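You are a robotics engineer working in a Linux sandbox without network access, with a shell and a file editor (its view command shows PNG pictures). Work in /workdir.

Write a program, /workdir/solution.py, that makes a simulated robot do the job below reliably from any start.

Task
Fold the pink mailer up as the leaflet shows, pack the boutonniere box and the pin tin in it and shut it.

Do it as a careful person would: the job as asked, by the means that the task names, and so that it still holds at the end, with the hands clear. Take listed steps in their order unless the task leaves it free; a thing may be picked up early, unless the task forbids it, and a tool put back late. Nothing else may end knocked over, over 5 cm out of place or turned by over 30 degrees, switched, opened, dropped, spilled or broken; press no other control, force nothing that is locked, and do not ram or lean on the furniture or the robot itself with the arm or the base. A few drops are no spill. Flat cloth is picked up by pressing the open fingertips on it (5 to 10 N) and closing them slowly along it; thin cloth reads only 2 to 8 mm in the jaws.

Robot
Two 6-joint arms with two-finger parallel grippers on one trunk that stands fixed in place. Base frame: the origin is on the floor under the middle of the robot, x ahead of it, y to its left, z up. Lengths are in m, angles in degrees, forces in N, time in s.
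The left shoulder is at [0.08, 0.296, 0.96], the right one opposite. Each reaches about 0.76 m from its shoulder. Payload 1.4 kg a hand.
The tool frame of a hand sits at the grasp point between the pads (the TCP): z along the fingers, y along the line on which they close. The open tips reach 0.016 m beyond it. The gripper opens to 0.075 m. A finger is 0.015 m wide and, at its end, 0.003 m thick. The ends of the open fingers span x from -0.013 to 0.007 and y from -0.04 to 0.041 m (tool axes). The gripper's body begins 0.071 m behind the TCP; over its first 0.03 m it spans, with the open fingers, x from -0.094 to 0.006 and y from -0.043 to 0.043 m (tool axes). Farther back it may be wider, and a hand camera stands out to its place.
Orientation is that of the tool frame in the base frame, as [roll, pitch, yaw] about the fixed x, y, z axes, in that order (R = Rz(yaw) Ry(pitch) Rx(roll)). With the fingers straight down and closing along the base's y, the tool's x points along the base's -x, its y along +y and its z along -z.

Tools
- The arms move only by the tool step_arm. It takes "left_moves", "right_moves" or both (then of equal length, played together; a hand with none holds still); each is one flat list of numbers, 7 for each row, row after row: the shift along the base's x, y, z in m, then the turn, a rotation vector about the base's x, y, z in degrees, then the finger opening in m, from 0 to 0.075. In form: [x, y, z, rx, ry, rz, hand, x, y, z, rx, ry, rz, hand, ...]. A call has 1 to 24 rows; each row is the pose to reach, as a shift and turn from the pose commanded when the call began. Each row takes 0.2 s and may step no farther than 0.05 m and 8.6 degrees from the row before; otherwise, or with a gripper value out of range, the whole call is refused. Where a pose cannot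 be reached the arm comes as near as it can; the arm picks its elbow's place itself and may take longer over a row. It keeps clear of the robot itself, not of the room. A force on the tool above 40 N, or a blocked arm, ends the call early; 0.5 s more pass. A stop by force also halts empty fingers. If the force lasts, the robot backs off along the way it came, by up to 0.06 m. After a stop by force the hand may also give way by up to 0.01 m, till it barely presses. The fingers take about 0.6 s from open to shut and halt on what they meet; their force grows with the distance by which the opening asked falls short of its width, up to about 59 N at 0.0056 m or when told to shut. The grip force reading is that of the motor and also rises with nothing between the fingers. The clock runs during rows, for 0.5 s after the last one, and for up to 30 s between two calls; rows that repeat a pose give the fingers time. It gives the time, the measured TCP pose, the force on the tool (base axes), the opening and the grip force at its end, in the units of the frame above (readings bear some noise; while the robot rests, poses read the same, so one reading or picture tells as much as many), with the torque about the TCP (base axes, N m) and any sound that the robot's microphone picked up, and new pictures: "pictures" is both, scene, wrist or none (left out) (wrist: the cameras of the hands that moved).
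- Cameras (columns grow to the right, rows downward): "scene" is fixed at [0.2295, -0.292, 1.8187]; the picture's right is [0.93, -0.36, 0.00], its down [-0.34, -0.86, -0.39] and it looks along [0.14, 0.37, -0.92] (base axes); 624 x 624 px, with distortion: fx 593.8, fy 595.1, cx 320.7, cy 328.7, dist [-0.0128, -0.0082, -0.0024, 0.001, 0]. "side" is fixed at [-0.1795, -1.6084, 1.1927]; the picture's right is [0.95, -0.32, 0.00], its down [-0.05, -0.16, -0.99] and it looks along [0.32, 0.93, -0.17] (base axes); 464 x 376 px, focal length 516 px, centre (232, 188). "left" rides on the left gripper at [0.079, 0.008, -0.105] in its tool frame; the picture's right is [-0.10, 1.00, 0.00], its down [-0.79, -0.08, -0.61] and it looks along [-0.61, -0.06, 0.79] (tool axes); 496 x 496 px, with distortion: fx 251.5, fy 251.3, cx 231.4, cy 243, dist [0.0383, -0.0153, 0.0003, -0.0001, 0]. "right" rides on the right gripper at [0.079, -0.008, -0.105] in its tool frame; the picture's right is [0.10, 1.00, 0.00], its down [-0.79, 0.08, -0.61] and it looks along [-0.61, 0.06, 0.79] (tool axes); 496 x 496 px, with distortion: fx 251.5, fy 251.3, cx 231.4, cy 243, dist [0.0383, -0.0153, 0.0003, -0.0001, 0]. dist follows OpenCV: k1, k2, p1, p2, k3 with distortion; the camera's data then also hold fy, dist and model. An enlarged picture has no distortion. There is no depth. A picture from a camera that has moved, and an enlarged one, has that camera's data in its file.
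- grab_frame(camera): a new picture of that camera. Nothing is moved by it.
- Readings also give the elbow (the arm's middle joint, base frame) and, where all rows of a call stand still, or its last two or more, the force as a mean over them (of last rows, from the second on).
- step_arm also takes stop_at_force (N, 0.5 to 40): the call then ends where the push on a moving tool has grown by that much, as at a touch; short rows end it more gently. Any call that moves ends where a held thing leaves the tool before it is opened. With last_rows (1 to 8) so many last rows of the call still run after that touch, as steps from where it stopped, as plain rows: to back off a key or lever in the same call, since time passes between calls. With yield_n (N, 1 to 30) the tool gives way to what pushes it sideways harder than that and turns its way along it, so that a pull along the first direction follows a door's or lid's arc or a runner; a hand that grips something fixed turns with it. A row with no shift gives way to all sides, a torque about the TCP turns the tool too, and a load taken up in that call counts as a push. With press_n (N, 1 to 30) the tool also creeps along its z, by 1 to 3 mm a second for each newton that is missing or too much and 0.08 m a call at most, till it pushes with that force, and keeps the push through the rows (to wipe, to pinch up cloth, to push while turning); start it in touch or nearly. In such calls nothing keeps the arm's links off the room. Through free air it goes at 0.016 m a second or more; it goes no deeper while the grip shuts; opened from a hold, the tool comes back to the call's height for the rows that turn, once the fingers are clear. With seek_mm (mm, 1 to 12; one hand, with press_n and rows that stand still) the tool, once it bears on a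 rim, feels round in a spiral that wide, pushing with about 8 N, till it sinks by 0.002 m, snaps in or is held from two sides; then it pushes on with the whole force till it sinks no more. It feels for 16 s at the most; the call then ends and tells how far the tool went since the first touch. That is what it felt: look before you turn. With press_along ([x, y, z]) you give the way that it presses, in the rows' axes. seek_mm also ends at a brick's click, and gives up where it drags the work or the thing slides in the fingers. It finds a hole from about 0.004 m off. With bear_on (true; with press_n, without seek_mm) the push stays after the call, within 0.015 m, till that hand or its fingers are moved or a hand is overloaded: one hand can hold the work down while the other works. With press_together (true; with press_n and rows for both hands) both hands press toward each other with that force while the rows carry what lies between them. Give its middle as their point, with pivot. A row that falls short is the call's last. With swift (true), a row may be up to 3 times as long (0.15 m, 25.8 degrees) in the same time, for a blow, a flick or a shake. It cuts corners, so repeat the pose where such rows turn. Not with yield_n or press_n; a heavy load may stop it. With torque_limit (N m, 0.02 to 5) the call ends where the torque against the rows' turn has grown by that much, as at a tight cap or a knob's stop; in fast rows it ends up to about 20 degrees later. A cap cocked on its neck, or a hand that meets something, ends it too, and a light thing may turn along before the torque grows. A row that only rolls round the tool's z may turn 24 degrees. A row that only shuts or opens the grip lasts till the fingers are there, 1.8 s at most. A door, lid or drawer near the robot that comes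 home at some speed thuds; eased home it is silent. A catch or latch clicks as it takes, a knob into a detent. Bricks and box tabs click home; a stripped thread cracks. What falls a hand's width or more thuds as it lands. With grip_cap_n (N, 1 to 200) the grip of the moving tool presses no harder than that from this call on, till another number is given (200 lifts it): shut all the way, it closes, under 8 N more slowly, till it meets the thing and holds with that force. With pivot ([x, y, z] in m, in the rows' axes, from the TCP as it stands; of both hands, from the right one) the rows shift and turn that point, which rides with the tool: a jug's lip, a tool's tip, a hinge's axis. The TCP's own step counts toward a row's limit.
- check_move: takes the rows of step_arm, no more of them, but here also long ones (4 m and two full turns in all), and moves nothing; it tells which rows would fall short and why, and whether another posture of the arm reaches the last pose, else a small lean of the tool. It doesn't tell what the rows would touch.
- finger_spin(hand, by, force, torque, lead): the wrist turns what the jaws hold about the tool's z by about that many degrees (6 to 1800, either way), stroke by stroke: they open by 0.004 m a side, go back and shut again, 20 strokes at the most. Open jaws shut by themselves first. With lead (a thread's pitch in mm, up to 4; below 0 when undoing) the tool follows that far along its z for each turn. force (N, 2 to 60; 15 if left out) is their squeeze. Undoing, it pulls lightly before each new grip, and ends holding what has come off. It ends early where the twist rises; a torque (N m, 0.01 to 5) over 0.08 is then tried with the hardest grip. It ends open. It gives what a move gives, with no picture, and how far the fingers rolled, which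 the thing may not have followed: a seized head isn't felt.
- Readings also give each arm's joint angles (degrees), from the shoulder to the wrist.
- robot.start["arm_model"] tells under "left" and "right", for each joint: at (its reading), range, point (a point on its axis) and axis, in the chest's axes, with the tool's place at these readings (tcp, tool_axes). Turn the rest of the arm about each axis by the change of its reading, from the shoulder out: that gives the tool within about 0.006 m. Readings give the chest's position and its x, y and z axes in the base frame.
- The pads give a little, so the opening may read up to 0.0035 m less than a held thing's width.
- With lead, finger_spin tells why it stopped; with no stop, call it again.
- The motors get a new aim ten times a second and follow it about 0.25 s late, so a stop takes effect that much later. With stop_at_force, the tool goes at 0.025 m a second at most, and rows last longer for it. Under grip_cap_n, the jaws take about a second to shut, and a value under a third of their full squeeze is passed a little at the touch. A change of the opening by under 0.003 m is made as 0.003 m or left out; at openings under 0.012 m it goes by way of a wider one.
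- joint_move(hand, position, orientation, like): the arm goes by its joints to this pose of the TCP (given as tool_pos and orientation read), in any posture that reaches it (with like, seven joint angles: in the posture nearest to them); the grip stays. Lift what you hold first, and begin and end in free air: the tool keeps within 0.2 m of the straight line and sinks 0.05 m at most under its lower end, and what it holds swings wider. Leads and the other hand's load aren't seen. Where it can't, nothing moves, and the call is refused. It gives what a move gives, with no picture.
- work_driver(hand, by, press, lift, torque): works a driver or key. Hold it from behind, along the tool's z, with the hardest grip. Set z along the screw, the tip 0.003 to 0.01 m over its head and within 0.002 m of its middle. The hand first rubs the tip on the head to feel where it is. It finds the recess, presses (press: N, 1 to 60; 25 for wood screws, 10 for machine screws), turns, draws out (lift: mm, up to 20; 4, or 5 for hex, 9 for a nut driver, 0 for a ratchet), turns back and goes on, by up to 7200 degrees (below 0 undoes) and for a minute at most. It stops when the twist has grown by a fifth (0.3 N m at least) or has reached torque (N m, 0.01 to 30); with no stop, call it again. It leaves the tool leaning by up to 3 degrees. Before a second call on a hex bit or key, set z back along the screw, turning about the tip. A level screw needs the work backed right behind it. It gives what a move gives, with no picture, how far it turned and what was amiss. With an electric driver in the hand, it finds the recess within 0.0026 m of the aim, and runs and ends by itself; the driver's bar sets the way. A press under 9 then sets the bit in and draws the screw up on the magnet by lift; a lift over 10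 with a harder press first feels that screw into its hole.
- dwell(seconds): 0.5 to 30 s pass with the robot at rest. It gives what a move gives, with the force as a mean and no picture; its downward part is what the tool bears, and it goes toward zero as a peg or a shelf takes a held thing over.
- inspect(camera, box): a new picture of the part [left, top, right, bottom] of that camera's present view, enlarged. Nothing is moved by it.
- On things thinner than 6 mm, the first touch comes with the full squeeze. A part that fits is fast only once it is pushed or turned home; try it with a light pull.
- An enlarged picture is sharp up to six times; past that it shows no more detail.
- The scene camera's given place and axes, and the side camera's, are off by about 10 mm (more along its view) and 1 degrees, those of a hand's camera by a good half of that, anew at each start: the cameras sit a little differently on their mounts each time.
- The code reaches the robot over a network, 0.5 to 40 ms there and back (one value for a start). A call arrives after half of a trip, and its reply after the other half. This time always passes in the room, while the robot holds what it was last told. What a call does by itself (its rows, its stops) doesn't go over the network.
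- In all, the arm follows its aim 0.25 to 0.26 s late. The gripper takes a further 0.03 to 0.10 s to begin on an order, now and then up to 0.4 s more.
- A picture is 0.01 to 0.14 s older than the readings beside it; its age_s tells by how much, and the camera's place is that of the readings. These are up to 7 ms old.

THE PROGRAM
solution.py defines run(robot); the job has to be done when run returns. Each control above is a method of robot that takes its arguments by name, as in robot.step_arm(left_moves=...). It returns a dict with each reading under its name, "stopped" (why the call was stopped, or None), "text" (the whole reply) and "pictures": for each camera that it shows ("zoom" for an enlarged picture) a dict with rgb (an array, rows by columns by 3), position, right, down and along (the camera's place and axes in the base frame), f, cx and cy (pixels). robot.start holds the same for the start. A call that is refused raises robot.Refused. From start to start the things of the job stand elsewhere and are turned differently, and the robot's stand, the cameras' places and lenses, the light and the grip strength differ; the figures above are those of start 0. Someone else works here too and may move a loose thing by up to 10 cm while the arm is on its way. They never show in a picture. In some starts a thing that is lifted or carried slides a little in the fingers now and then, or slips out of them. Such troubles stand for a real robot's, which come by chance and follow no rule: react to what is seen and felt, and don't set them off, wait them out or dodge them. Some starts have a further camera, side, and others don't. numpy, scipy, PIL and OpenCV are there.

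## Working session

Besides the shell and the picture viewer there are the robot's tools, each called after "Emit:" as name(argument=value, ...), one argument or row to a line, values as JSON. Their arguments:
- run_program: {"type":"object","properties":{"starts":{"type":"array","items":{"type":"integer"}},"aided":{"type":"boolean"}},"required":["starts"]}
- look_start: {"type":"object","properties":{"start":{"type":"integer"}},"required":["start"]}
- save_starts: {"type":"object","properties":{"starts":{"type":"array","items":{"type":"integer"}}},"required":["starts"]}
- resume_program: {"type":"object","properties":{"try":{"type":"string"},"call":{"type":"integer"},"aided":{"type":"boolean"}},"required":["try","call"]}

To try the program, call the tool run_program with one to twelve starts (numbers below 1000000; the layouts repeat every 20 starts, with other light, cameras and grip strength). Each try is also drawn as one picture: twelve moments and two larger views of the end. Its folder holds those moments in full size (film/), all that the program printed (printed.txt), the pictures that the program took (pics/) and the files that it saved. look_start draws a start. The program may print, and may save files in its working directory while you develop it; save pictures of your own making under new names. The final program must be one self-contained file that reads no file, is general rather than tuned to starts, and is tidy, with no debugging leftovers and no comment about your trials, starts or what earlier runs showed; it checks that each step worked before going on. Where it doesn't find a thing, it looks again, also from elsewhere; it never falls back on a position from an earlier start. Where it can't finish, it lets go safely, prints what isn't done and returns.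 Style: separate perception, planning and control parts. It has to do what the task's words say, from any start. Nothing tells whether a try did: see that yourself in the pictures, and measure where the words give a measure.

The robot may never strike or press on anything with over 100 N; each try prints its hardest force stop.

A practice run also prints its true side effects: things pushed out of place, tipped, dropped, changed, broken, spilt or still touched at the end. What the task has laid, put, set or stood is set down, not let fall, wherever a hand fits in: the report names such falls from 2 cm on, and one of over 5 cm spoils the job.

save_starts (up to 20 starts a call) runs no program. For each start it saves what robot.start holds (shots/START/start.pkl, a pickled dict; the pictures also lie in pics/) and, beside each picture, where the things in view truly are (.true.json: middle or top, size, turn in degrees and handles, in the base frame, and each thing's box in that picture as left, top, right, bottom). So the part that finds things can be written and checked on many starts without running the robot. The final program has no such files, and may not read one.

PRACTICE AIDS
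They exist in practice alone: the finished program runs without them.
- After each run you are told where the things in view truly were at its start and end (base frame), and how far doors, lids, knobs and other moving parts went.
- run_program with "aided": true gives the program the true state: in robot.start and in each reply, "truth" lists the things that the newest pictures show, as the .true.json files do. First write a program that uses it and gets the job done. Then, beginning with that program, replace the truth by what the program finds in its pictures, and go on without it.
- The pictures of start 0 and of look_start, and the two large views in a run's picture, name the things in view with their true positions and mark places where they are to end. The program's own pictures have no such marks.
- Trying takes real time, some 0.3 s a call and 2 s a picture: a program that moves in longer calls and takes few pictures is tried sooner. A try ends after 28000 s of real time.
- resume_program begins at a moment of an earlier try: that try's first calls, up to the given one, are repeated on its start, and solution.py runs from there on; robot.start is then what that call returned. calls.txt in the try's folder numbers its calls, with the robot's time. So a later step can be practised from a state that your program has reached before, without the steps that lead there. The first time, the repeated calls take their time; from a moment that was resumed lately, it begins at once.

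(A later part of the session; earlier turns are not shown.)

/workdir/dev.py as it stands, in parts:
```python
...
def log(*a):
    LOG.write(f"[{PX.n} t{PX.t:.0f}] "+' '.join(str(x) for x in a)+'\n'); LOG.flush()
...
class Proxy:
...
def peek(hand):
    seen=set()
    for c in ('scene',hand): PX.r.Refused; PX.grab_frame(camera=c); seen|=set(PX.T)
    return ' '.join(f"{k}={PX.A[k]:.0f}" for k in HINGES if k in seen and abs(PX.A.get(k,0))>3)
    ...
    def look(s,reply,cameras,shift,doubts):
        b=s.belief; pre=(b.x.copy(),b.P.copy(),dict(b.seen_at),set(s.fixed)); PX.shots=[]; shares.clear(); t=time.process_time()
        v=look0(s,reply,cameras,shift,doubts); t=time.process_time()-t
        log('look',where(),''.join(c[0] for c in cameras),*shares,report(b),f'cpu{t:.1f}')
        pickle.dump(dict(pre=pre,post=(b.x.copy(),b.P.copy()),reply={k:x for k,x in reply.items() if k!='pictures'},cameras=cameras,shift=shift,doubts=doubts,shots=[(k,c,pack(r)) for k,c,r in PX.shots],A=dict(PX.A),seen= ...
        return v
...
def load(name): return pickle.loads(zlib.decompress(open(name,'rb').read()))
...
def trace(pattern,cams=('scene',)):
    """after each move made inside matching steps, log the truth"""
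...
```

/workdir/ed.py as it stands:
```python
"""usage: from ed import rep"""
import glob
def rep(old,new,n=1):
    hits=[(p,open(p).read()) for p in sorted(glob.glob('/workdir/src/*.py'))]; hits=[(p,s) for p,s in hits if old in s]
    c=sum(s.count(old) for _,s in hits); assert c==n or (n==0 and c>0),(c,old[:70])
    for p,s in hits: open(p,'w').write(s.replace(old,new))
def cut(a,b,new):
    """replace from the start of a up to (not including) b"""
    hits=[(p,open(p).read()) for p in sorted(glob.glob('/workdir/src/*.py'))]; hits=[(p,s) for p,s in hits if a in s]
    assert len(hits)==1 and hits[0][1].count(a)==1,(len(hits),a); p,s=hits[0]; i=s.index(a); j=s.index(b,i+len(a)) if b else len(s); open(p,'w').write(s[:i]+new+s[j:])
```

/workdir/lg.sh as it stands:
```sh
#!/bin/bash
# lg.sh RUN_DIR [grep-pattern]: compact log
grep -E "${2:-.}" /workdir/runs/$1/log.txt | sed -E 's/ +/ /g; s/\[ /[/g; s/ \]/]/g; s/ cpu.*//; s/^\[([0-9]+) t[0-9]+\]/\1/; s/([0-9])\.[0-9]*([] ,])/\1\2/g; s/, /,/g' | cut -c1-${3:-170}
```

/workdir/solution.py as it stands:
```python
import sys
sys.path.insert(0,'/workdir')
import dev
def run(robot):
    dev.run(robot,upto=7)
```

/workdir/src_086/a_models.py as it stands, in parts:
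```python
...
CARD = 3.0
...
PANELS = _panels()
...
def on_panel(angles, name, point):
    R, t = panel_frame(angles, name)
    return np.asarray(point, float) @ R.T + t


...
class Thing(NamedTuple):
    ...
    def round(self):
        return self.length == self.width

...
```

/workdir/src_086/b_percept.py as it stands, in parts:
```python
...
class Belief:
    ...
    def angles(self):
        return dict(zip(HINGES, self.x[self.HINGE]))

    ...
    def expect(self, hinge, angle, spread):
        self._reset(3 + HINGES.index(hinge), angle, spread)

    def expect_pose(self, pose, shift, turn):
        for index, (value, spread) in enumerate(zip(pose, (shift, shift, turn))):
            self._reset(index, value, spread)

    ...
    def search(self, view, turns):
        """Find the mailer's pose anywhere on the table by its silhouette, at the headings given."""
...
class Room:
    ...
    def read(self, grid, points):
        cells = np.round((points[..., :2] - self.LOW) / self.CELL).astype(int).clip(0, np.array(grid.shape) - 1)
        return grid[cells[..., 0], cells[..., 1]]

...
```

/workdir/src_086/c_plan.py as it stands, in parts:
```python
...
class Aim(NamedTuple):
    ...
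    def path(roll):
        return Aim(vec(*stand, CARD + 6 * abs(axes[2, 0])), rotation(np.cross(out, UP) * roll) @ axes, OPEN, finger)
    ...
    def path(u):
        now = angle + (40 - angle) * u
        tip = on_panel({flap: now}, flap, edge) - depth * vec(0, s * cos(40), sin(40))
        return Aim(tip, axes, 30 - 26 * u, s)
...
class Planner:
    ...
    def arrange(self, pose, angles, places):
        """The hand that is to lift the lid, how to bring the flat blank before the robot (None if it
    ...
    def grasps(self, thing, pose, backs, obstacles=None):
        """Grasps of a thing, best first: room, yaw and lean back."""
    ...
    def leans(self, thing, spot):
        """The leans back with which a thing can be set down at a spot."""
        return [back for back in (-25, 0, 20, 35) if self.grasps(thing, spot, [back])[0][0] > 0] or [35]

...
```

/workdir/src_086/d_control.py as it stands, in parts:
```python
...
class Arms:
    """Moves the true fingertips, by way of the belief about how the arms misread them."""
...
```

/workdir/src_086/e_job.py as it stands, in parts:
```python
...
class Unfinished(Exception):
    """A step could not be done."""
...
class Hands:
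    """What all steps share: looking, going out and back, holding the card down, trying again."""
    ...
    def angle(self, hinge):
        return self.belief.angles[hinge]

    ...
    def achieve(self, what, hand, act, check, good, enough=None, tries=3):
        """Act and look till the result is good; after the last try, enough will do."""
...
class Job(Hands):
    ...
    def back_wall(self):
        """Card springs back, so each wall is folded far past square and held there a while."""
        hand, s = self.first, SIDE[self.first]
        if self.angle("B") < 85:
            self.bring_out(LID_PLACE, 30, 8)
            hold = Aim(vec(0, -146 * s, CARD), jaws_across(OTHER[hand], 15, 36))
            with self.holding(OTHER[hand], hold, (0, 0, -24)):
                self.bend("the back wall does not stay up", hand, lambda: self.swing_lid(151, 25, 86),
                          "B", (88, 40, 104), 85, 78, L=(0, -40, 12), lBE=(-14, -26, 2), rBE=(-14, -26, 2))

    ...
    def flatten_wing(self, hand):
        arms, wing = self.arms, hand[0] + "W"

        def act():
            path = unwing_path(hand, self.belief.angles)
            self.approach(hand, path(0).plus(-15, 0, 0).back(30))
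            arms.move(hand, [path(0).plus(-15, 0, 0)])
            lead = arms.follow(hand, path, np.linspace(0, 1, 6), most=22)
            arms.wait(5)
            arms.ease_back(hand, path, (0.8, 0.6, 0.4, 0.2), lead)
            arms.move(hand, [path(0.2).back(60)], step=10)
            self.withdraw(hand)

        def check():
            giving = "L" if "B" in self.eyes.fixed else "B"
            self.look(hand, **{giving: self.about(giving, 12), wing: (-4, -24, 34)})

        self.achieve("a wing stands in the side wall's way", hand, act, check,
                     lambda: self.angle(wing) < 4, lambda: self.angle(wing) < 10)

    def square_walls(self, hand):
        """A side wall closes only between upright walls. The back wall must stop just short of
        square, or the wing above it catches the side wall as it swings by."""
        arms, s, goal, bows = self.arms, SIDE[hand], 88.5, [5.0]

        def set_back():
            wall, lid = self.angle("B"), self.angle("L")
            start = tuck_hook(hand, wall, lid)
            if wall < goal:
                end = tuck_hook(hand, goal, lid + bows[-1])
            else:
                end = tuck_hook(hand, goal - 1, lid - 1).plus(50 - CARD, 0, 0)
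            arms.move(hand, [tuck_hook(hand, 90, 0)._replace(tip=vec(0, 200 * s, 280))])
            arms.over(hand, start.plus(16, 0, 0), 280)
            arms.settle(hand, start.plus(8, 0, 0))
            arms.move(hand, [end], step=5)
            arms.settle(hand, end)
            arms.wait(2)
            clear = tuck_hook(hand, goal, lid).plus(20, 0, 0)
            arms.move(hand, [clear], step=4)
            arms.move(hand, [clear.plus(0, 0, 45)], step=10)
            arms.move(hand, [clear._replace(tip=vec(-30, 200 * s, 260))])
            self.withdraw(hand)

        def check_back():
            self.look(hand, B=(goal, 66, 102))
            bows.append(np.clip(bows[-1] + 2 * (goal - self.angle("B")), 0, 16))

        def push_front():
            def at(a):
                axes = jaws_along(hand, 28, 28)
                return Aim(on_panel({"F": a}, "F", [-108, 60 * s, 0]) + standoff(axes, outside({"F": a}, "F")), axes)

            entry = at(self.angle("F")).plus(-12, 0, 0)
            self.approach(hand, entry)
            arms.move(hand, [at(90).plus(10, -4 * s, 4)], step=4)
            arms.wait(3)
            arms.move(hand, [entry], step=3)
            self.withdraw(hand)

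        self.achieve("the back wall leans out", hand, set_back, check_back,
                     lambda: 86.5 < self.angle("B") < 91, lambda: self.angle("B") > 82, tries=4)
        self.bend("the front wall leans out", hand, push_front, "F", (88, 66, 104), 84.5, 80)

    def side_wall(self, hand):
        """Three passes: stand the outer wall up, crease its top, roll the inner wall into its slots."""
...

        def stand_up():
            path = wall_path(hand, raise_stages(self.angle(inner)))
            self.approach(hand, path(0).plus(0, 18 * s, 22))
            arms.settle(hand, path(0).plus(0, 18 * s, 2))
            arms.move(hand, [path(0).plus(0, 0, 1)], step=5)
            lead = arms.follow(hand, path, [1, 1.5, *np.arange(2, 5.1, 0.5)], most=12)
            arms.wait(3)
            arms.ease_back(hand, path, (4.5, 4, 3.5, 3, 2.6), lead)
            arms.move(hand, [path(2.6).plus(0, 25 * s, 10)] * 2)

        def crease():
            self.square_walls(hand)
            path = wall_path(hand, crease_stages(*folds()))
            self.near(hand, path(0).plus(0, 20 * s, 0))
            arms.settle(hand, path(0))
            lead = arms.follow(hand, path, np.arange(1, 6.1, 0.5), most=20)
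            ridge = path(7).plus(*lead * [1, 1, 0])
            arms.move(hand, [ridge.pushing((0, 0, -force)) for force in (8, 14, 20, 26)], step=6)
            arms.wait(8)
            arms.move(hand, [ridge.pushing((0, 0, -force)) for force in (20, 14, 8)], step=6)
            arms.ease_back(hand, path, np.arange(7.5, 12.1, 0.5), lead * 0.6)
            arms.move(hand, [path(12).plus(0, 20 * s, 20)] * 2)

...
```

```bash
cd /workdir; cp sol_086.py solution.py; for s in 62 78 63 64 77; do echo "-- $s"; awk '{t=$2; if ($4=="dwell" && t-p>1.5) printf "%s@%d(%d) ", $1,t,t-p; p=t}' runs/086_start$s/calls.txt; echo; done; ./lg.sh 087_start62 . 140 | awk '/===== 4/{p=1} /===== 5/{p=0} p'; ./lg.sh 087_start72 . 140 | tail -12; grep -n -A32 "def follow" src/d_control.py
```

```text
-- 62
64@101(4) 81@122(4) 120@176(4) 160@232(8) 197@294(4) 217@316(4) 234@341(4) 250@361(4) 286@431(25) 354@540(20) 396@602(10) 420@642(10) 462@707(10) 486@746(10) 507@777(3) 521@798(2) 532@815(3) 608@931(5) 624@951(5) 640@971(5) 658@997(2) 735@1100(5) 751@1124(2) 792@1184(2) 866@1291(5) 883@1318(5) 899@1339(5) 
-- 78
63@103(4) 81@124(4) 118@176(4) 135@196(4) 171@254(8) 215@320(4) 234@342(4) 253@369(4) 272@391(4) 310@461(25) 375@567(20) 415@628(10) 439@668(10) 480@734(10) 504@773(10) 525@805(3) 538@825(2) 549@841(3) 624@956(5) 640@976(5) 656@997(5) 672@1021(2) 741@1121(5) 759@1146(2) 833@1248(5) 849@1272(2) 917@1369(5) 934@1397(5) 950@1418(5) 966@1444(2) 982@1479(2) 1001@1518(2) 1018@1556(2) 
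-- 63
49@74(4) 70@97(4) 92@128(4) 132@183(8) 159@224(5) 201@288(4) 217@308(4) 240@337(4) 258@359(4) 275@380(4) 316@453(25) 382@557(20) 426@626(10) 450@666(10) 492@732(10) 516@772(10) 539@805(3) 551@823(2) 569@845(2) 580@862(3) 589@878(3) 598@892(3) 622@928(8) 634@946(3) 643@961(3) 652@975(3) 733@1082(5) 756@1112(3) 776@1141(8) 916@1332(10) 959@1390(10) 1011@1467(10) 1053@1514(2) 1062@1534(5) 
-- 64
70@101(4) 88@121(4) 128@179(4) 167@225(4) 207@280(8) 234@321(5) 255@356(4) 275@378(4) 297@406(4) 316@428(4) 334@448(4) 374@520(25) 440@623(20) 484@686(10) 508@725(10) 552@790(10) 576@829(10) 599@861(3) 613@881(2) 628@900(2) 639@917(3) 664@954(8) 756@1065(5) 779@1094(3) 801@1123(8) 954@1321(10) 997@1378(10) 1050@1454(10) 1094@1501(2) 1107@1526(8) 1116@1545(5) 
-- 77
87@146(4) 106@168(4) 145@223(4) 162@243(4) 201@298(8) 225@335(5) 280@418(4) 296@438(4) 314@464(4) 335@486(4) 374@557(25) 439@660(20) 480@727(10) 504@765(10) 547@831(10) 609@925(10) 633@964(10) 656@997(3) 671@1017(2) 687@1038(2) 700@1055(2) 718@1078(2) 729@1095(3) 752@1129(8) 767@1149(2) 784@1170(2) 801@1191(2) 816@1211(2) 901@1320(5) 922@1348(3) 942@1377(8) 1069@1548(10) 1112@1606(10) 1183@1702(10) 1224@1746(2) 1234@1769(5) 
317 ===== 4 fold up the back wall
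320 look back_wall>holding>approach l [88] [373 -11 0] d[1 3 0] F=20 B=54 lI=25 rI=24 rW=28
329 touch back_wall>holding l [0 146 5] tip [0 143 5] F [-0,1,7]
333 look back_wall>swing_lid>approach r [85] [373 -11 0] d[1 5 1] F=20 B=54 lI=25 rI=24 rW=29
349 follow back_wall>swing_lid r aim [-14 -64 43] tip [-13 -62 45] lead [-17 -7 -14] F [4,1,8]
355 look back_wall sr [97,87] [372 -13 -0] d[1 4 0] F=20 B=92 L=5 lBE=-25 lI=25 rBE=-25(0?!) rI=23 rW=29
14 look survey s [86] [409 143 -25] d[-12 -5 -0]
25 look survey s [86] [409 143 -25] d[-12 -5 -0]
33 find survey bou None [513 -152 9] true [515 -144 11 12]
33 find survey pin None [465 402 0] true [456 414 99 9]
36 look survey slr [85,94,100] [425 141 -26] d[3 -8 -1]
36 ===== 1 slide the mailer before the robot
40 find position>park>pick bou right [513 -152 10] true [515 -144 11 12]
45 jaws position>park>pick r 30 15 -> 45 
53 jaws position>park>set_down r 54 200 -> 54 
56 check left hand would fall short: row 3,4 (row 3: joint 4 at its end (1 is at the shoulder); short by 0 m and 167 degrees; another postur
60 find position>park>pick pin left [456 429 0] true [456 414 99 9]
62 UNFINISHED the pin tin is out of reach
198:    def follow(self, hand, path, stations, most=32.0, gain=0.85, lead=(0, 0, 0)):
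199-        """Step along a path against the card, leading the soft arm by what it lags."""
200-        lead = vec(*lead)
201-        for station in stations:
202-            aim = path(station)
203-            self.move(hand, [aim.plus(*lead)], step=8, turn=5)
204-            lead = lead + gain * (aim.tip - self.tip(hand, aim.finger))
205-            lead *= min(1, most / (norm(lead) + 1e-9))
206-        return lead
207-
208-    def ease_back(self, hand, path, stations, lead):
209-        """Go back along a path with the card as it springs, letting the lead run out."""
210-        fading = np.linspace(0.85, -0.4, len(stations)).clip(0)
211-        self.move(hand, [path(u).plus(*lead * k) for u, k in zip(stations, fading)], step=12)
212-
213-    def retreat(self, hand):
214-        """After a mishap, go back the way that the hand came."""
215-        way = self.trail[hand][::-1]
216-        for start in range(0, len(way), 8):
217-            try:
218-                self.play({hand: way[start:start + 8]}, step=15, grip_cap_n=200)
219-            except Blocked:
220-                continue
221-        self.resync(hand)
222-        self.trail[hand] = [self.sent[hand]]
```

```bash
cd /workdir; cat > mont.py <<'E'
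import sys,glob,os,cv2,numpy as np
d,a,b,out=sys.argv[1],int(sys.argv[2]),int(sys.argv[3]),sys.argv[4]; S=int(sys.argv[5]) if len(sys.argv)>5 else 260; C=1300//S
fs=[f for f in sorted(glob.glob(f'runs/{d}/pics/*.png'),key=lambda f:int(os.path.basename(f).split('_')[0])) if a<=int(os.path.basename(f).split('_')[0])<=b]
T=[]
for f in fs:
    im=cv2.imread(f); k=S/max(im.shape[:2]); im=cv2.resize(im,None,fx=k,fy=k,interpolation=cv2.INTER_AREA); t=np.zeros((S,S,3),np.uint8); t[:im.shape[0],:im.shape[1]]=im[:S,:S]
    t=(255*(t/255.)**.7).astype(np.uint8); cv2.putText(t,os.path.basename(f)[:-4],(3,14),0,.5,(0,255,255),1); T.append(t)
T+=[T[0]*0]*(-len(T)%C); cv2.imwrite(out,np.vstack([np.hstack(T[i:i+C]) for i in range(0,len(T),C)])); print(len(fs))
E
python3 mont.py 086_start62 490 625 m62.png; sed -n '500,580p' runs/086_start62/calls.txt | awk '{printf "%s:%s%s ",$1,$2,($4=="step_arm"?"":substr($4,1,1))}'; echo; ./lg.sh 087_start62 . 150 | awk '/===== 7/{p=1} /===== 8/{p=0} p' | tail -22; sed -n '/^def wall_path/,/^def wing_path/p' src/c_plan.py
```

```text
23
500:767.4 501:768.5 502:769.7 503:770.8 504:771.9 505:773.1 506:774.3 507:777.9d 508:780.4 509:781.4 510:781.4i 511:781.5i 512:785.1 513:787.3 514:788.0 515:788.8 516:792.5 517:793.3 518:794.3 519:795.3 520:796.2 521:798.7d 522:801.1 523:802.6 524:804.2 525:805.7 526:805.8i 527:805.8i 528:808.5 529:809.4 530:809.5g 531:811.9 532:815.4d 533:818.4 534:820.9 535:821.0i 536:821.0i 537:825.3 538:826.3 539:826.3i 540:827.1 541:828.3 542:829.2 543:830.4 544:831.5 545:832.6 546:833.8 547:834.7 548:835.5 549:836.3 550:837.6 551:840.0 552:842.1 553:845.0 554:847.6 555:849.4 556:849.5i 557:849.5i 558:850.3g 559:859.5 560:861.6 561:863.8 562:866.3 563:868.4 564:869.7 565:869.7i 566:869.8i 567:869.8i 568:872.2g 569:885.7 570:886.6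 571:886.7g 572:888.7 573:889.4 574:890.2 575:890.9 576:892.9 577:893.6 578:895.5 579:897.1 580:898.4 
637 look crease>square_walls>check_back sl [99,88] [434 -12 3] d[1 4 0] F=75 B=86 L=4 lFE=91 lBE=94 lO=47 lI=27(25) rFE=91 rBE=92 rI=20 rW=29
640 look square_walls>push_front>approach l [90] [434 -12 4] d[0 4 0] F=75 B=86 L=4 lFE=91 lBE=95 lO=47 lI=27(25) rFE=91 rBE=92 rI=20 rW=29
646 look side_wall>crease>square_walls sl [98,82] [434 -12 3] d[1 5 0] F=86 B=86 L=4 lFE=91 lBE=94 lO=47 lI=27(25) rFE=91 rBE=93 rI=19 rW=29
649 look crease>near>approach l [82] [435 -12 3] d[1 4 0] F=86 B=86 L=4 lFE=91 lBE=94 lO=47 lI=26 rFE=91 rBE=93 rI=19 rW=29
662 follow first_side>side_wall>crease l aim [-12 67 68] tip [-9 66 70] lead [-8 3 -12] F [1,-0,4]
669 look first_side>side_wall>check_crease sl [96,71] [434 -12 3] d[1 4 0] F=86 B=86 L=4 lFE=89 lBE=90 lO=45(43) lT=42(50!) lI=33(26!) rFE=91 rBE=92 r
671 look first_side>side_wall>check_crease sl [97,76] [434 -12 3] d[1 4 0] F=86 B=86 L=4 lFE=89 lBE=89 lO=45 lT=47(50) lI=28(26) rFE=91 rBE=92 rI=19 r
689 look roll>square_walls>check_back sl [97,80] [435 -12 3] d[1 4 0] F=86 B=91 L=4 lFE=89 lBE=89 lO=44 lT=49 lI=26 rFE=91 rBE=93 rI=19 rW=29
707 look roll>square_walls>check_back sl [97,84] [435 -12 3] d[1 4 0] F=86 B=86 L=4 lFE=89 lBE=89 lO=44 lT=51 lI=25 rFE=91 rBE=92 rI=19 rW=29
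724 look roll>square_walls>check_back sl [97,74] [435 -11 3] d[1 4 0] F=86 B=91 L=4 lFE=89 lBE=89 lO=44 lT=52(50?) lI=24(26?) rFE=91 rBE=92 rI=19 rW=2
740 look roll>square_walls>check_back sl [97,87] [435 -11 3] d[1 4 0] F=86 B=86 L=4 lFE=89 lBE=89 lO=44 lT=53(50?) lI=23(26?) rFE=91 rBE=92 rI=19 rW=2
762 NOTE stopped in row 1 (left hand): the held thing left the tool; the commanded pose is now the measured o stopped in row 1 (left hand): the held t
765 follow first_side>side_wall>roll l aim [-12 71 20] tip [-13 67 20] lead [-3 5 -2] F [-0,1,1]
766 NOTE stopped in row 1 (left hand): the held thing left the tool; the commanded pose is now the measured o stopped in row 1 (left hand): the held t
770 jaws side_wall>roll>latch l 2 9 -> 16 
774 jaws side_wall>roll>latch l 2 35 -> 9 
775 jaws side_wall>roll>latch l 15 200 -> 14 
777 jaws side_wall>roll>latch l 2 9 -> 10 
781 NOTE heard: click,click side_wall>roll>latch
784 jaws side_wall>roll>latch l 18 200 -> 18 
785 jaws first_side>side_wall>roll l 26 200 -> 26 
789 look first_side>side_wall>check_roll sl [96,68] [436 -10 4] d[1 4 0] F=88 B=88 L=3 lFE=89 lBE=89 lO=90 lT=80(50?!) lI=97(99) rFE=91 rBE=93 rI=19 r
def wall_path(hand, stages):
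    """The inboard finger on the inner wall's outer face. Each stage: the angles of outer wall, top
    and inner wall, the finger's distance from the last hinge, the hand's lean out and back and,
    if the jaws are open, how far the outboard finger stays off the outer wall."""
    s, names = SIDE[hand], [hand[0] + k for k in "OTI"]

    def path(u):
        stage = blend(stages, u)
        folds, (radius, out, back, *slack) = stage[:3], stage[3:]
        now, axes = dict(zip(names, folds)), jaws_across(hand, back, out)
        slant, depth = max(0, 100 - out - sum(folds)), 62 - radius
        tip = on_panel(now, names[2], [-12, s * (222.2 - depth * cos(slant)), -depth * sin(slant)])
        tip = tip + standoff(axes, outside(now, names[2]))
        normal = outside(now, names[0])
        gap = (on_panel(now, names[0], [0, 100 * s, 0]) - tip) @ normal / (s * axes[:, 1] @ normal)
        return Aim(vec(*tip[:2], max(tip[2], 8)), axes, min(OPEN, gap + slack[0]) if slack else 0, -s)
    return path


def raise_stages(inner):
    """The finger lifts the edge, then slides in along the face, so that the lowest hinge yields."""
    return [(0, 0, inner, 49, 50, 0), (8, 3, inner + 13, 44, 50, 4), (14, 6, inner + 17, 30, 50, 8),
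            (40, 8, inner + 14, 27, 50, 14), (65, 8, inner + 12, 27, 50, 20), (88, 8, inner + 12, 27, 48, 24)]


def crease_stages(outer, top, inner):
    """The finger bears close to the top, so that the top's hinge yields rather than the inner
    wall's, and ends lying across the ridge. The way back leads to where the wall springs."""
    j = inner + 6
    return [(outer - 8, top, inner, 7, 50, 15), (outer, top, inner, 7, 50, 15),
            ((outer + 90) / 2, top + 5, j, 7, 50, 18), (90, top + 10, j, 8, 50, 22),
            (90, max(40, top + 15), j, 10, 52, 22), (90, max(60, top + 20), j, 12, 57, 22),
            (90, 76, 29, 14, 64, 22), (90, 86, 19, 15, 64, 22), (90, 70, j - 4, 15, 60, 22),
            (75, 60, j - 4, 15, 54, 18), (60, 55, inner, 15, 50, 15), (45, 50, inner, 15, 50, 15),
            (35, 45, inner, 15, 50, 15)]


def roll_stages(outer, top, inner):
    """The inboard finger curls the wall over till the outboard one is past the ridge. That one
    then draws the outer wall up and keeps it there while the inner wall goes down."""
    curl = max(2, (104 - top - inner) / 2)
    t, i = top + curl, inner + curl
    lean = np.interp(t + i, [104, 124], [105, 96])
    drawn = [(a, t + k, i + k, 43 + k, lean - a, 27 + 2 * k, 0) for k, a in enumerate(np.linspace(outer + 14, 88, 3))]
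    rolled = [(90, t + (84 - t) * u, i + (80 - i) * u, 46 + 3 * u, 14 - 7 * u, 31 - u, 0) for u in (0.3, 0.6, 0.9)]
    return [(outer - 8, top, inner, 40, lean - 8 - outer, 22, 20), (outer, top, inner, 40, lean - 8 - outer, 22, 20),
            (outer + 7, t, i, 42, lean - 7 - outer, 24, 14), *drawn, *rolled,
            (90, 80, 86, 49, 7, 30, 5), (90, 76, 96, 49, 4, 30, 1)]


def unwing_path(hand, angles):
    """A shut finger pushes a wing that stands in the side wall's way back past flat."""
    wing = hand[0] + "W"

    def path(u):
        now = {"B": angles["B"], "L": angles["L"] - 22 * u, wing: angles[wing] + (-20 - angles[wing]) * u}
        return Aim(on_panel(now, wing, [187, 122 * SIDE[hand], 2 * CARD]), jaws_along(hand, 55, 20))
    return path


def tuck_hook(hand, wall, lid):
    """The jaws stand wide astride the tuck, with the far finger behind it."""
    axes = jaws_along(hand, 38, 12)
    return Aim(on_panel({"B": wall, "L": lid}, "K", [276, 50 * SIDE[hand], 0]), axes, 50, -near_finger(axes))


def wing_path(hand, angles):
```

View /workdir/m62.png

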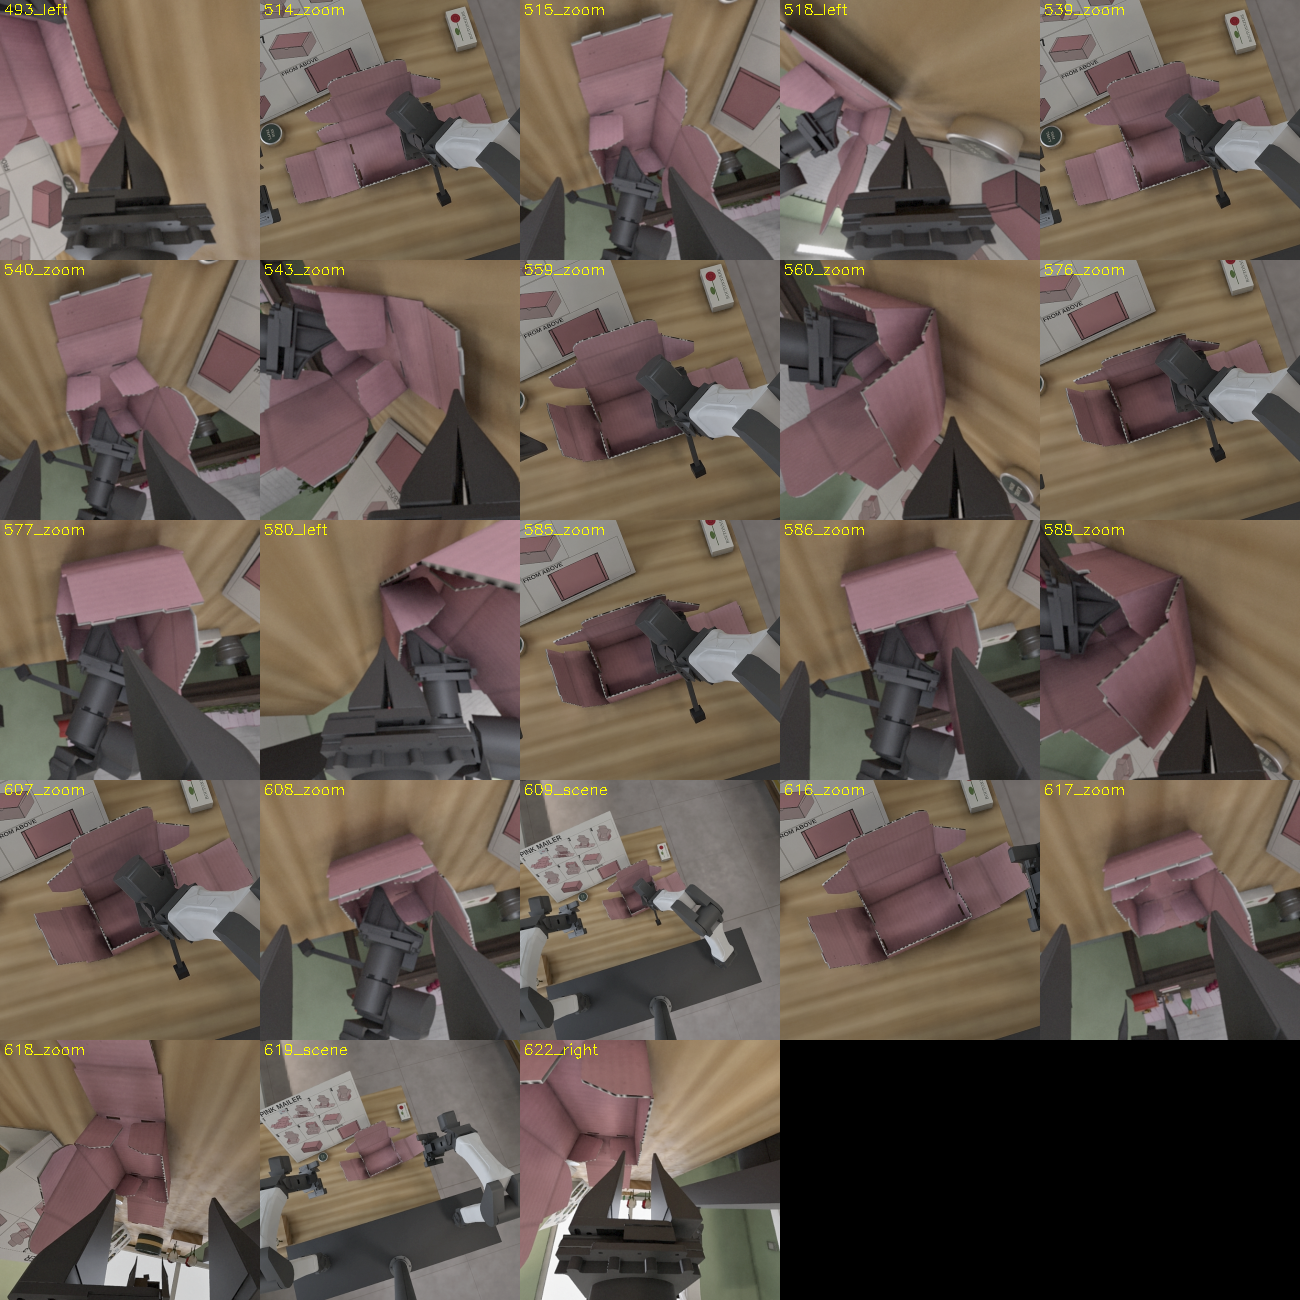

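```bash
cd /workdir; cat > dv_jam.py <<'E'
import sys
sys.path.insert(0,'/workdir')
import dev
from dev import *
def adopt(job,robot,hand):
    PX=dev.PX; job.arms=Arms(PX,job.belief); job.planner.failures=dict.fromkeys(HINGES,0)
    d=vec(1,4,0.3) if hand=='left' else vec(-4.5,-9.5,-1)
    for c in ('left','right','scene'): PX.grab_frame(camera=c)
    for k,a in PX.A.items(): job.belief.expect(k,a,1.5)
    job.belief.expect_pose(PX.pose+d,2,1); job.holder=OTHER[hand]
    dev.log('TRUE',PX.pose,{k:v for k,v in PX.A.items() if abs(v)>0.2})
    job.look(hand)
def run(robot):
    hand='left' if robot.start['left_tool_pos'][2]>robot.start['right_tool_pos'][2] else 'right'
    def extra(job):
        adopt(job,robot,hand); dev.trace('crease')
        sq=Job.square_walls; Job.square_walls=lambda s,h: None
        bo=Hands.back_off
        def back_off(s,*h):
            bo(s,*h); dev.log('after',dev.peek(hand),dev.PX.pose); raise Unfinished('x')
        Hands.back_off=back_off
        w0=Arms.wait
        def wait(s,t):
            if t==8: raise Unfinished('creased')
            w0(s,t)
        Arms.wait=wait
        try: job.side_wall(hand)
        except Unfinished as e: print(e)
    dev.run(robot,resume=('087_start62' if hand=='left' else '087_start78',7),extra=extra)
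E
cp dv_jam.py solution.py; sed -n '545,575p' runs/086_start78/calls.txt | awk '{printf "%s:%s%s ",$1,$2,($4=="step_arm"?"":substr($4,1,1))}'
```

```text
545:834.9 546:835.8 547:835.9g 548:838.3 549:841.8d 550:844.8 551:847.3 552:847.4i 553:847.4i 554:851.7 555:852.7 556:852.7i 557:853.5 558:854.7 559:855.4 560:856.1 561:857.1 562:858.2 563:859.4 564:860.5 565:861.9 566:862.8 567:863.5 568:864.5 569:865.9 570:868.2 571:870.3 572:872.9 573:875.8 574:877.8 575:877.8i 
```

Emit:
resume_program(
  try="086_start62",
  call=536,
  aided=true,
)

```text
start 62: the program ran to its end; ended at 873 s after 57 calls; force stops 0; side effects: mailer is still touched; mailer left inner is still touched; mailer left roll is still touched; picture: runs/088_start62/film.png
truly, at the start (base frame, m): pink mailer middle [0.298, 0.032, 0.731], turned -97.0 degrees; boutonniere box middle [0.458, -0.185, 0.742], turned -48.0 degrees; pink mailer inside top [0.302, 0.031, 0.733], turned -97.0 degrees; pin tin middle [0.448, 0.316, 0.739], turned 1.0 degrees; pink mailer left wall top middle [0.318, 0.188, 0.731], turned to 0.0 degrees (shut 90.0, open 0.0); pink mailer left outer wall middle [0.313, 0.152, 0.731], turned to -0.0 degrees (shut 90.0, open 0.0); pink mailer left inner wall middle [0.322, 0.223, 0.731], turned to 0.0 degrees (shut 90.0, open 0.0); pink mailer left back ear middle [0.399, 0.13, 0.731], turned to 0.0 degrees (shut 90.0, open 0.0); pink mailer left front ear middle [0.225, 0.152, 0.731], turned to -0.0 degrees (shut 90.0, open 0.0); pink mailer left lid wing middle [0.486, 0.11, 0.731], turned to 0.0 degrees (shut 90.0, open 0.0); pink mailer back wall middle [0.387, 0.021, 0.731], turned to -0.0 degrees (shut 90.0, open 0.0); pink mailer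 front wall middle [0.21, 0.043, 0.731], turned to 0.0 degrees (shut 90.0, open 0.0); pink mailer lid middle [0.473, 0.01, 0.731], turned to -0.0 degrees (shut 90.0, open 0.0); short cream rose middle [0.286, 0.483, 0.808], turned -90.0 degrees; pink mailer right back ear middle [0.372, -0.088, 0.731], turned to 0.0 degrees (shut 90.0, open 0.0); pink mailer tuck flap middle [0.556, 0.0, 0.731], turned to -0.0 degrees (shut 90.0, open 0.0)
truly, at the end (base frame, m): pink mailer middle [0.438, -0.031, 0.731], turned -85.0 degrees; boutonniere box middle [0.655, -0.242, 0.742], turned 0.0 degrees; pink mailer inside top [0.442, -0.031, 0.733], turned -85.0 degrees; pin tin middle [0.54, 0.222, 0.739], turned 2.0 degrees; pink mailer left wall top middle [0.43, 0.059, 0.797], turned to 90.0 degrees (shut 90.0, open 0.0); pink mailer left inner wall middle [0.433, 0.025, 0.789], turned to 20.1 degrees (shut 90.0, open 0.0); pink mailer left front ear middle [0.397, 0.051, 0.764], turned to 88.8 degrees (shut 90.0, open 0.0); pink mailer left outer wall middle [0.43, 0.06, 0.764], turned to 84.8 degrees (shut 90.0, open 0.0); pink mailer right front ear middle [0.412, -0.118, 0.764], turned to 91.4 degrees (shut 90.0, open 0.0); pink mailer front wall middle [0.38, -0.036, 0.764], turned to 86.6 degrees (shut 90.0, open 0.0); pink mailer right back ear middle [0.478, -0.112, 0.764], turned to 92.4 degrees (shut 90.0, open 0.0); pink mailer left back ear middle [0.464, 0.057, 0.764], turned to 88.9 degrees (shut 90.0, open 0.0); pink mailer right outer wall middle [0.448, -0.152, 0.732], turned to 0.7 degrees (shut 90.0, open 0.0); pink mailer back wall middle [0.496, -0.026, 0.764], turned to 86.8 degrees (shut 90.0, open 0.0); pink mailer left lid wing middle [0.485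, 0.074, 0.851], turned to -1.2 degrees (shut 90.0, open 0.0); pink mailer right wall top middle [0.451, -0.187, 0.732], turned to -1.2 degrees (shut 90.0, open 0.0)
truly, parts that move: pink mailer left wall top turns from 90 (shut) to 0 (open) degrees: 0 at the start, -5.6 to 90 on the way, 90 at the end; pink mailer left outer wall turns from 90 (shut) to 0 (open) degrees: -0 at the start, -0.2 to 90.7 on the way, 84.8 at the end; pink mailer left inner wall turns from 90 (shut) to 0 (open) degrees: 0 at the start, -10.1 to 49.8 on the way, 20.1 at the end; pink mailer left back ear turns from 90 (shut) to 0 (open) degrees: 0 at the start, -18.7 to 155.6 on the way, 88.9 at the end; pink mailer left front ear turns from 90 (shut) to 0 (open) degrees: -0 at the start, -23.8 to 153.7 on the way, 88.8 at the end; pink mailer left lid wing turns from 90 (shut) to 0 (open) degrees: 0 at the start, -6.2 to 0 on the way, -1.2 at the end; pink mailer back wall turns from 90 (shut) to 0 (open) degrees: -0 at the start, -0.1 to 141.9 on the way, 86.8 at the end; pink mailer front wall turns from 90 (shut) to 0 (open) degrees: 0 at the start, 0 to 145 on the way, 86.6 at the end
creased
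```

```bash
cd /workdir; cp sol_086.py solution.py; ./lg.sh 088_start62 . 175 | sed 's/rFE=.*//'
```

```text
495 TRUE [434 -16 2] {'lBE': 92,'rBE': 92,'lT': 0,'rT': -1,'rI': 20,'lI': 26,'rW': 22,'B': 87,'lFE': 91,'L': 11,'K': -1,'F': 87,'rFE': 91.5}
497 look sl [79,29] [435 -11 3] d[1 4 0] F=87 B=88 L=11 lFE=91 lBE=93 lI=26 
500 look side_wall>stand_up>approach l [51] [435 -11 3] d[1 4 0] F=87 B=88 L=11 lFE=91 lBE=93 lO=0(46!) lI=26 
513 follow side_wall>stand_up l aim [-12 74 95] tip [-10 84 90] lead [-1 -9 6] F [-2,24,6]
519 look side_wall sl [51,48] [91,88,62] [97,93,89] [94,92,89] [95,95,90] [439 -26 5] d[1 4 0] F=87 B=86(87) L=11(8) lFE=91 lBE=92 lO=46 lT=-3(-0) lI=7(3) 
520 T l [-10 178 44] F [0 1 2] [-3 -3 25] [-2 -5 -1] F=87 B=87 L=8 lFE=91 lBE=92 lO=46 
521 T l [-13 159 41] F [-0 1 1] [-2 -4 26] [-2 -5 -1] F=87 B=87 lFE=91 lBE=92 lO=46 
522 T l [-12 158 41] F [-1 0 -1] [-1 -4 26] [-2 -5 -1] F=87 B=87 lFE=91 lBE=92 lO=46 
523 T l [-11 147 52] F [0 0 -1] [-2 -4 25] [-2 -5 -1] F=87 B=87 lFE=91 lBE=92 lO=48 
524 T l [-13 135 65] F [-0 -0 -2] [-3 -4 25] [-2 -5 -1] F=87 B=87 lFE=91 lBE=92 lO=55 
525 T l [-12 121 75] F [3 -0 -1] [-2 -4 25] [-2 -5 -1] F=87 B=87 lFE=91 lBE=92 lO=67 
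526 T l [-12 105 80] F [1 -0 -1] [-3 -3 24] [-2 -5 -1] F=87 B=87 lFE=91 lBE=92 lO=80 
527 T l [-12 90 82] F [0 0 -1] [-2 -3 25] [-1 -5 -1] F=87 B=87 lFE=91 lBE=92 lO=90 
528 T l [-11 85 82] F [-1 4 3] [-1 -4 24] [-1 -5 -1] F=87 B=87 lFE=91 lBE=92 lO=90 lT=10 
529 T l [-11 80 81] F [-2 6 6] [-2 -4 24] [-2 -5 -1] F=87 B=87 lFE=95 lBE=96 lO=91 lT=23 
530 T l [-10 75 81] F [-1 5 3] [-3 -4 25] [-1 -5 -1] F=87 B=87 lFE=98 lBE=99 lO=91 lT=40 
531 T l [-10 69 82] F [0 4 4] [-4 -4 26] [-2 -5 -1] F=87 B=87 L=8 lFE=98 lBE=99 lO=91 lT=43 
532 T l [-12 65 80] F [1 1 4] [-2 -4 26] [-1 -5 -1] F=87 B=87 L=8 lFE=98 lBE=98 lO=91 lT=48 
533 T l [-11 65 73] F [1 0 4] [-3 -4 26] [-1 -5 -1] F=87 B=87 L=8 lFE=92 lBE=93 lO=90 lT=62 
533 follow side_wall>crease l aim [-12 67 68] tip [-10 64 73] lead [-5 3 -10] F [0,0,4]
534 T l [-16 73 59] F [3 -3 18] [-2 -4 25] [-2 -4 -1] F=87 B=87 lFE=89 lBE=89 lO=85 lT=90 
```

```bash
cd /workdir; for d in $(ls -d runs/0[6-8]*_start* | tail -60); do [ -f $d/log.txt ] && grep -q "===== 9" $d/log.txt && python3 - $d <<'E'
import sys,re
L=open(sys.argv[1]+'/log.txt').read().split('\n'); out=[]; step=0; last=''
def g(l,k):
    m=re.search(r' '+k+r'=(-?\d+)(?:\((-?\d+)([?!]*)\))?',l); return '0' if not m else m.group(1)+('' if not m.group(2) or '?' in m.group(3) else '/'+m.group(2))
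for l in L:
    m=re.search(r'===== (\d+)',l)
    if m: step=int(m.group(1))
    if ' look ' in l:
        last=l
        if step==4 and 'look back_wall s' in l: out.append(f"sw B{g(l,'B')} L{g(l,'L')} |")
    if step in(7,8):
        m=re.search(r'follow \S*(stand_up|crease|roll) (.).*F \[(.*)\]',l)
        if m: out.append(f"{m.group(1)[0]}{step}:{g(last,'B')},{g(last,'L')},{g(last,m.group(2)+'W')}")
        if 'BACK OFF' in l: out.append('JAM:'+f"{g(last,'B')},{g(last,'L')}")
print(sys.argv[1][5:].replace('_start','-'),*out)
E
done 2>&1 | tail -32; grep -n -B1 -A3 "fixed" src/b_percept.py | sed -n 1,40p; python3 - <<'E'
import sys; sys.path.insert(0,'/workdir/src')
from e_job import *
print(PANELS['lW'],PANELS['lI'][3],PANELS['lO'][3])
for B,L,W in ((87,11,0),(87,8,-1),(91,4,0),(86,4,0),(89.5,3,0),(89.5,3,4),(89.5,0,4),(89.5,0,0)):
    print(B,L,W,[on_panel({'B':B,'L':L,'lW':W},'lW',[x,y,CARD]).round(1) for x,y in ((150,120),(175,132))])
E
```

```text
077-33 sw B95/94 L0 | s7:77,0,0 c7:86,0,0 r7:87,0,0 s8:89,-3/-2,-8 c8:89,-3,-7 r8:89,0,-7
077-34 sw B92 L3 | s7:76,0,0 c7:87,0,0 r7:87,0,0 s8:89,-3/-2,-8 c8:89,-3,-8 r8:89,0,-8
077-36 sw B92 L3 | s7:76,0,0 c7:87,0,0 r7:87,0,0 s8:89,-3,-10 c8:89,0,-9 r8:89,0,-10
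077-37 sw B92 L0 | s7:76,0,0 c7:86,0,0 r7:87,0,0 s8:89,-3/-2,-9 c8:89,-3,-8 r8:89,0,-9
077-39 sw B92 L0 | s7:77,0,0 c7:86,0,0 r7:86,0,0 s8:89,-3/-2,-8 c8:89,-3,-8 r8:89,0,-8
615-    def __init__(self, robot, belief):
616:        self.robot, self.belief, self.fixed = robot, belief, {"L"}
617-        self.lenses = {name: View(name, robot.start["pictures"][name], robot.start) for name in ("scene", *SIDE)}
618-
619-    def whole(self, camera, reply):
--
643-        belief, angles = self.belief, self.belief.angles
644:        loose = [k for k in HINGES if k not in self.fixed and any(abs(angles[j]) > 4 for j in lineage(k))]
645-        belief.loosen(shift, shift / 2, **dict.fromkeys(loose, 0.5 + min(shift, 2) / 2))
646-        for hinge, (angle, low, high) in doubts.items():
647-            belief.expect(hinge, angle, (high - low) / 8)
('L', (0, 77.3), (0, 1), [(224.5, 77.3), (204.5, 132.8), (170.5, 132.8), (146.5, 115.8), (136.7, 105.3), (129.6, 94.7), (125.8, 84.3), (124.5, 77.3)]) [(53.6, 160.3), (50.6, 222.2), (-50.6, 222.2), (-53.6, 160.3)] [(57.7, 88.3), (57.7, 153.3), (-57.7, 153.3), (-57.7, 88.3)]
87 11 0 [array([ 54.4, 120. ,  94.5]), array([ 51. , 132. , 119.3])]
87 8 -1 [array([ 56.6, 120. ,  94.8]), array([ 54.7, 132. , 119.8])]
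91 4 0 [array([ 51.3, 120. ,  94.9]), array([ 49.1, 132. , 119.8])]
86 4 0 [array([ 59.5, 120. ,  94.9]), array([ 59.5, 132. , 119.9])]
89.5 3 0 [array([ 54.2, 120. ,  95. ]), array([ 53.2, 132. , 120. ])]
89.5 3 4 [array([ 51.3, 119.8,  94.9]), array([ 49.3, 131.8, 119.8])]
89.5 0 4 [array([ 52.7, 119.8,  95.1]), array([ 52.1, 131.8, 120.1])]
89.5 0 0 [array([ 55.7, 120. ,  95.1]), array([ 55.9, 132. , 120.1])]
```

```bash
cd /workdir; python3 - <<'E'
from ed import *
rep('''def tuck_hook(hand, wall, lid):''','''def steepest(hand, angles):
    """The back wall's angle from which the wing above it catches the side wall as that swings by."""
    room = on_panel(angles, hand[0] + "W", [175, 132 * SIDE[hand], CARD])[0] - 55
    return angles["B"] + room / 2.1


def tuck_hook(hand, wall, lid):''')
rep('L=(0, -40, 12), lBE','L=(2, -36, 20), lBE')
rep('''        self.achieve("a wing stands in the side wall's way", hand, act, check,
                     lambda: self.angle(wing) < 4, lambda: self.angle(wing) < 10)
''','''        def clear():
            return self.angle(wing) < 4 and ("B" not in self.eyes.fixed or steepest(hand, self.belief.angles) > 90)

        self.achieve("a wing stands in the side wall's way", hand, act, check, clear, lambda: self.angle(wing) < 10)
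''')
cut('''    def square_walls(self, hand):''','''        def set_back():''','''    def lean_back_wall(self, hand, low, high):
        """Draw or push the lid by its tuck till the back wall, if it is still free, rests between two angles."""
        arms, s, goal, bows = self.arms, SIDE[hand], min(88.5, high - 0.5), [5.0]

''')
cut('''        def check_back():''','''        def push_front():''','''        def check():
            self.look(hand, B=(goal, 66, 102))
            bows.append(np.clip(bows[-1] + 1.5 * (goal - 1.5 - self.angle("B")), 0, 16))

        if "B" not in self.eyes.fixed:
            self.achieve("the back wall leans out", hand, set_back, check,
                         lambda: low < self.angle("B") < high, lambda: self.angle("B") > low - 4, tries=4)

    def square_walls(self, hand, most=91):
        """A side wall closes only between upright walls. The back wall is to stay under an angle."""
        arms, s, most = self.arms, SIDE[hand], min(91, most)

''')
rep('''        self.achieve("the back wall leans out", hand, set_back, check_back,
                     lambda: 86.5 < self.angle("B") < 91, lambda: self.angle("B") > 82, tries=4)
''','''        self.lean_back_wall(hand, min(85.5, most - 4), most)
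''')
rep('''        def stand_up():
''','''        def stand_up():
            self.lean_back_wall(hand, 0, steepest(hand, self.belief.angles))
''')
rep('''        def crease():
            self.square_walls(hand)
''','''        def crease():
            self.square_walls(hand, steepest(hand, self.belief.angles))
''')
E
ls -d runs/*_start12 runs/*_start32 runs/*_start52 runs/*_start72; for d in $(ls -d runs/*_start12 runs/*_start32 runs/*_start52| tail -3); do [ -f $d/log.txt ] && ./lg.sh ${d#runs/} 'pin|check ' 130 | head -8; tail -1 $d/printed.txt | cut -c1-100; done; python3 mont.py 086_start72 30 120 m72.png 325; cat > t72.py <<'E'
import sys; sys.argv=sys.argv[:1]
from dev import *
job,*_=load('runs/087_start72/ck1.z'); P=job.planner; P.failures=dict.fromkeys(HINGES,0)
l,s,m=P.arrange(job.belief.pose,job.belief.angles,job.places); print(l,s,{k.name:v for k,v in m.items()})
print(P.leans(TIN,m[TIN]))
for pl in ((465,402),(456,414),(456,429)):
    for b in (-25,-12,0,10,20,35): print(pl,b,np.round(P.grasps(TIN,vec(*pl,0),[b])[:3]).astype(int).tolist(),end=' | ')
    print()
E
python3 t72.py
```

```text
runs/070_start12
runs/073_start32
runs/077_start32
runs/078_start52
runs/086_start72
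runs/087_start72
11 find survey pin None [457 409 0] true [456 414 99 9]
96 find position pin None None true [456 414 99 9]
UNFINISHED fold in the other ears and roll the first side wall a side wall's tabs do not hold
11 find survey pin None [457 409 0] true [456 414 99 9]
95 find position pin None [357 519 0] true [456 414 99 9]
96 UNFINISHED the pin tin is out of reach
UNFINISHED slide the mailer before the robot the pin tin is out of reach
The mailer is folded, packed and shut.
26
right Slide(flap='rW', priser='left', prise_back=38, hold_back=8, goal=array([370., -10.,   0.])) {'boutonniere box': array([ 660., -247.,    0.]), 'pin tin': array([600., 263.,   0.])}
[20, 35]
(465, 402) -25 [[-10, -60, -25], [-11, -80, -25], [-12, -100, -25]] | (465, 402) -12 [[-17, 0, -12], [-22, -20, -12], [-23, -40, -12]] | (465, 402) 0 [[-24, 0, 0], [-29, -20, 0], [-32, -100, 0]] | (465, 402) 10 [[-30, -100, 10], [-33, 20, 10], [-33, -20, 10]] | (465, 402) 20 [[-33, 20, 20], [-33, -20, 20], [-34, -100, 20]] | (465, 402) 35 [[-12, 100, 35], [-31, 80, 35], [-33, 20, 35]] | 
(456, 414) -25 [[-10, -60, -25], [-11, -40, -25], [-11, -80, -25]] | (456, 414) -12 [[-22, -20, -12], [-24, -80, -12], [-29, 0, -12]] | (456, 414) 0 [[-39, 0, 0], [-40, -100, 0], [-41, -20, 0]] | (456, 414) 10 [[-33, -20, 10], [-40, -100, 10], [-45, 20, 10]] | (456, 414) 20 [[-41, -20, 20], [-45, 20, 20], [-47, 100, 20]] | (456, 414) 35 [[-24, 100, 35], [-43, 80, 35], [-45, 20, 35]] | 
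(456, 429) -25 [[-12, -60, -25], [-12, -80, -25], [-17, -100, -25]] | (456, 429) -12 [[-31, -20, -12], [-31, -60, -12], [-31, -40, -12]] | (456, 429) 0 [[-40, -100, 0], [-41, -20, 0], [-42, -40, 0]] | (456, 429) 10 [[-40, -100, 10], [-49, -20, 10], [-55, -40, 10]] | (456, 429) 20 [[-51, -100, 20], [-57, -20, 20], [-57, 40, 20]] | (456, 429) 35 [[-40, 100, 35], [-57, 20, 35], [-58, 40, 35]] | 
```

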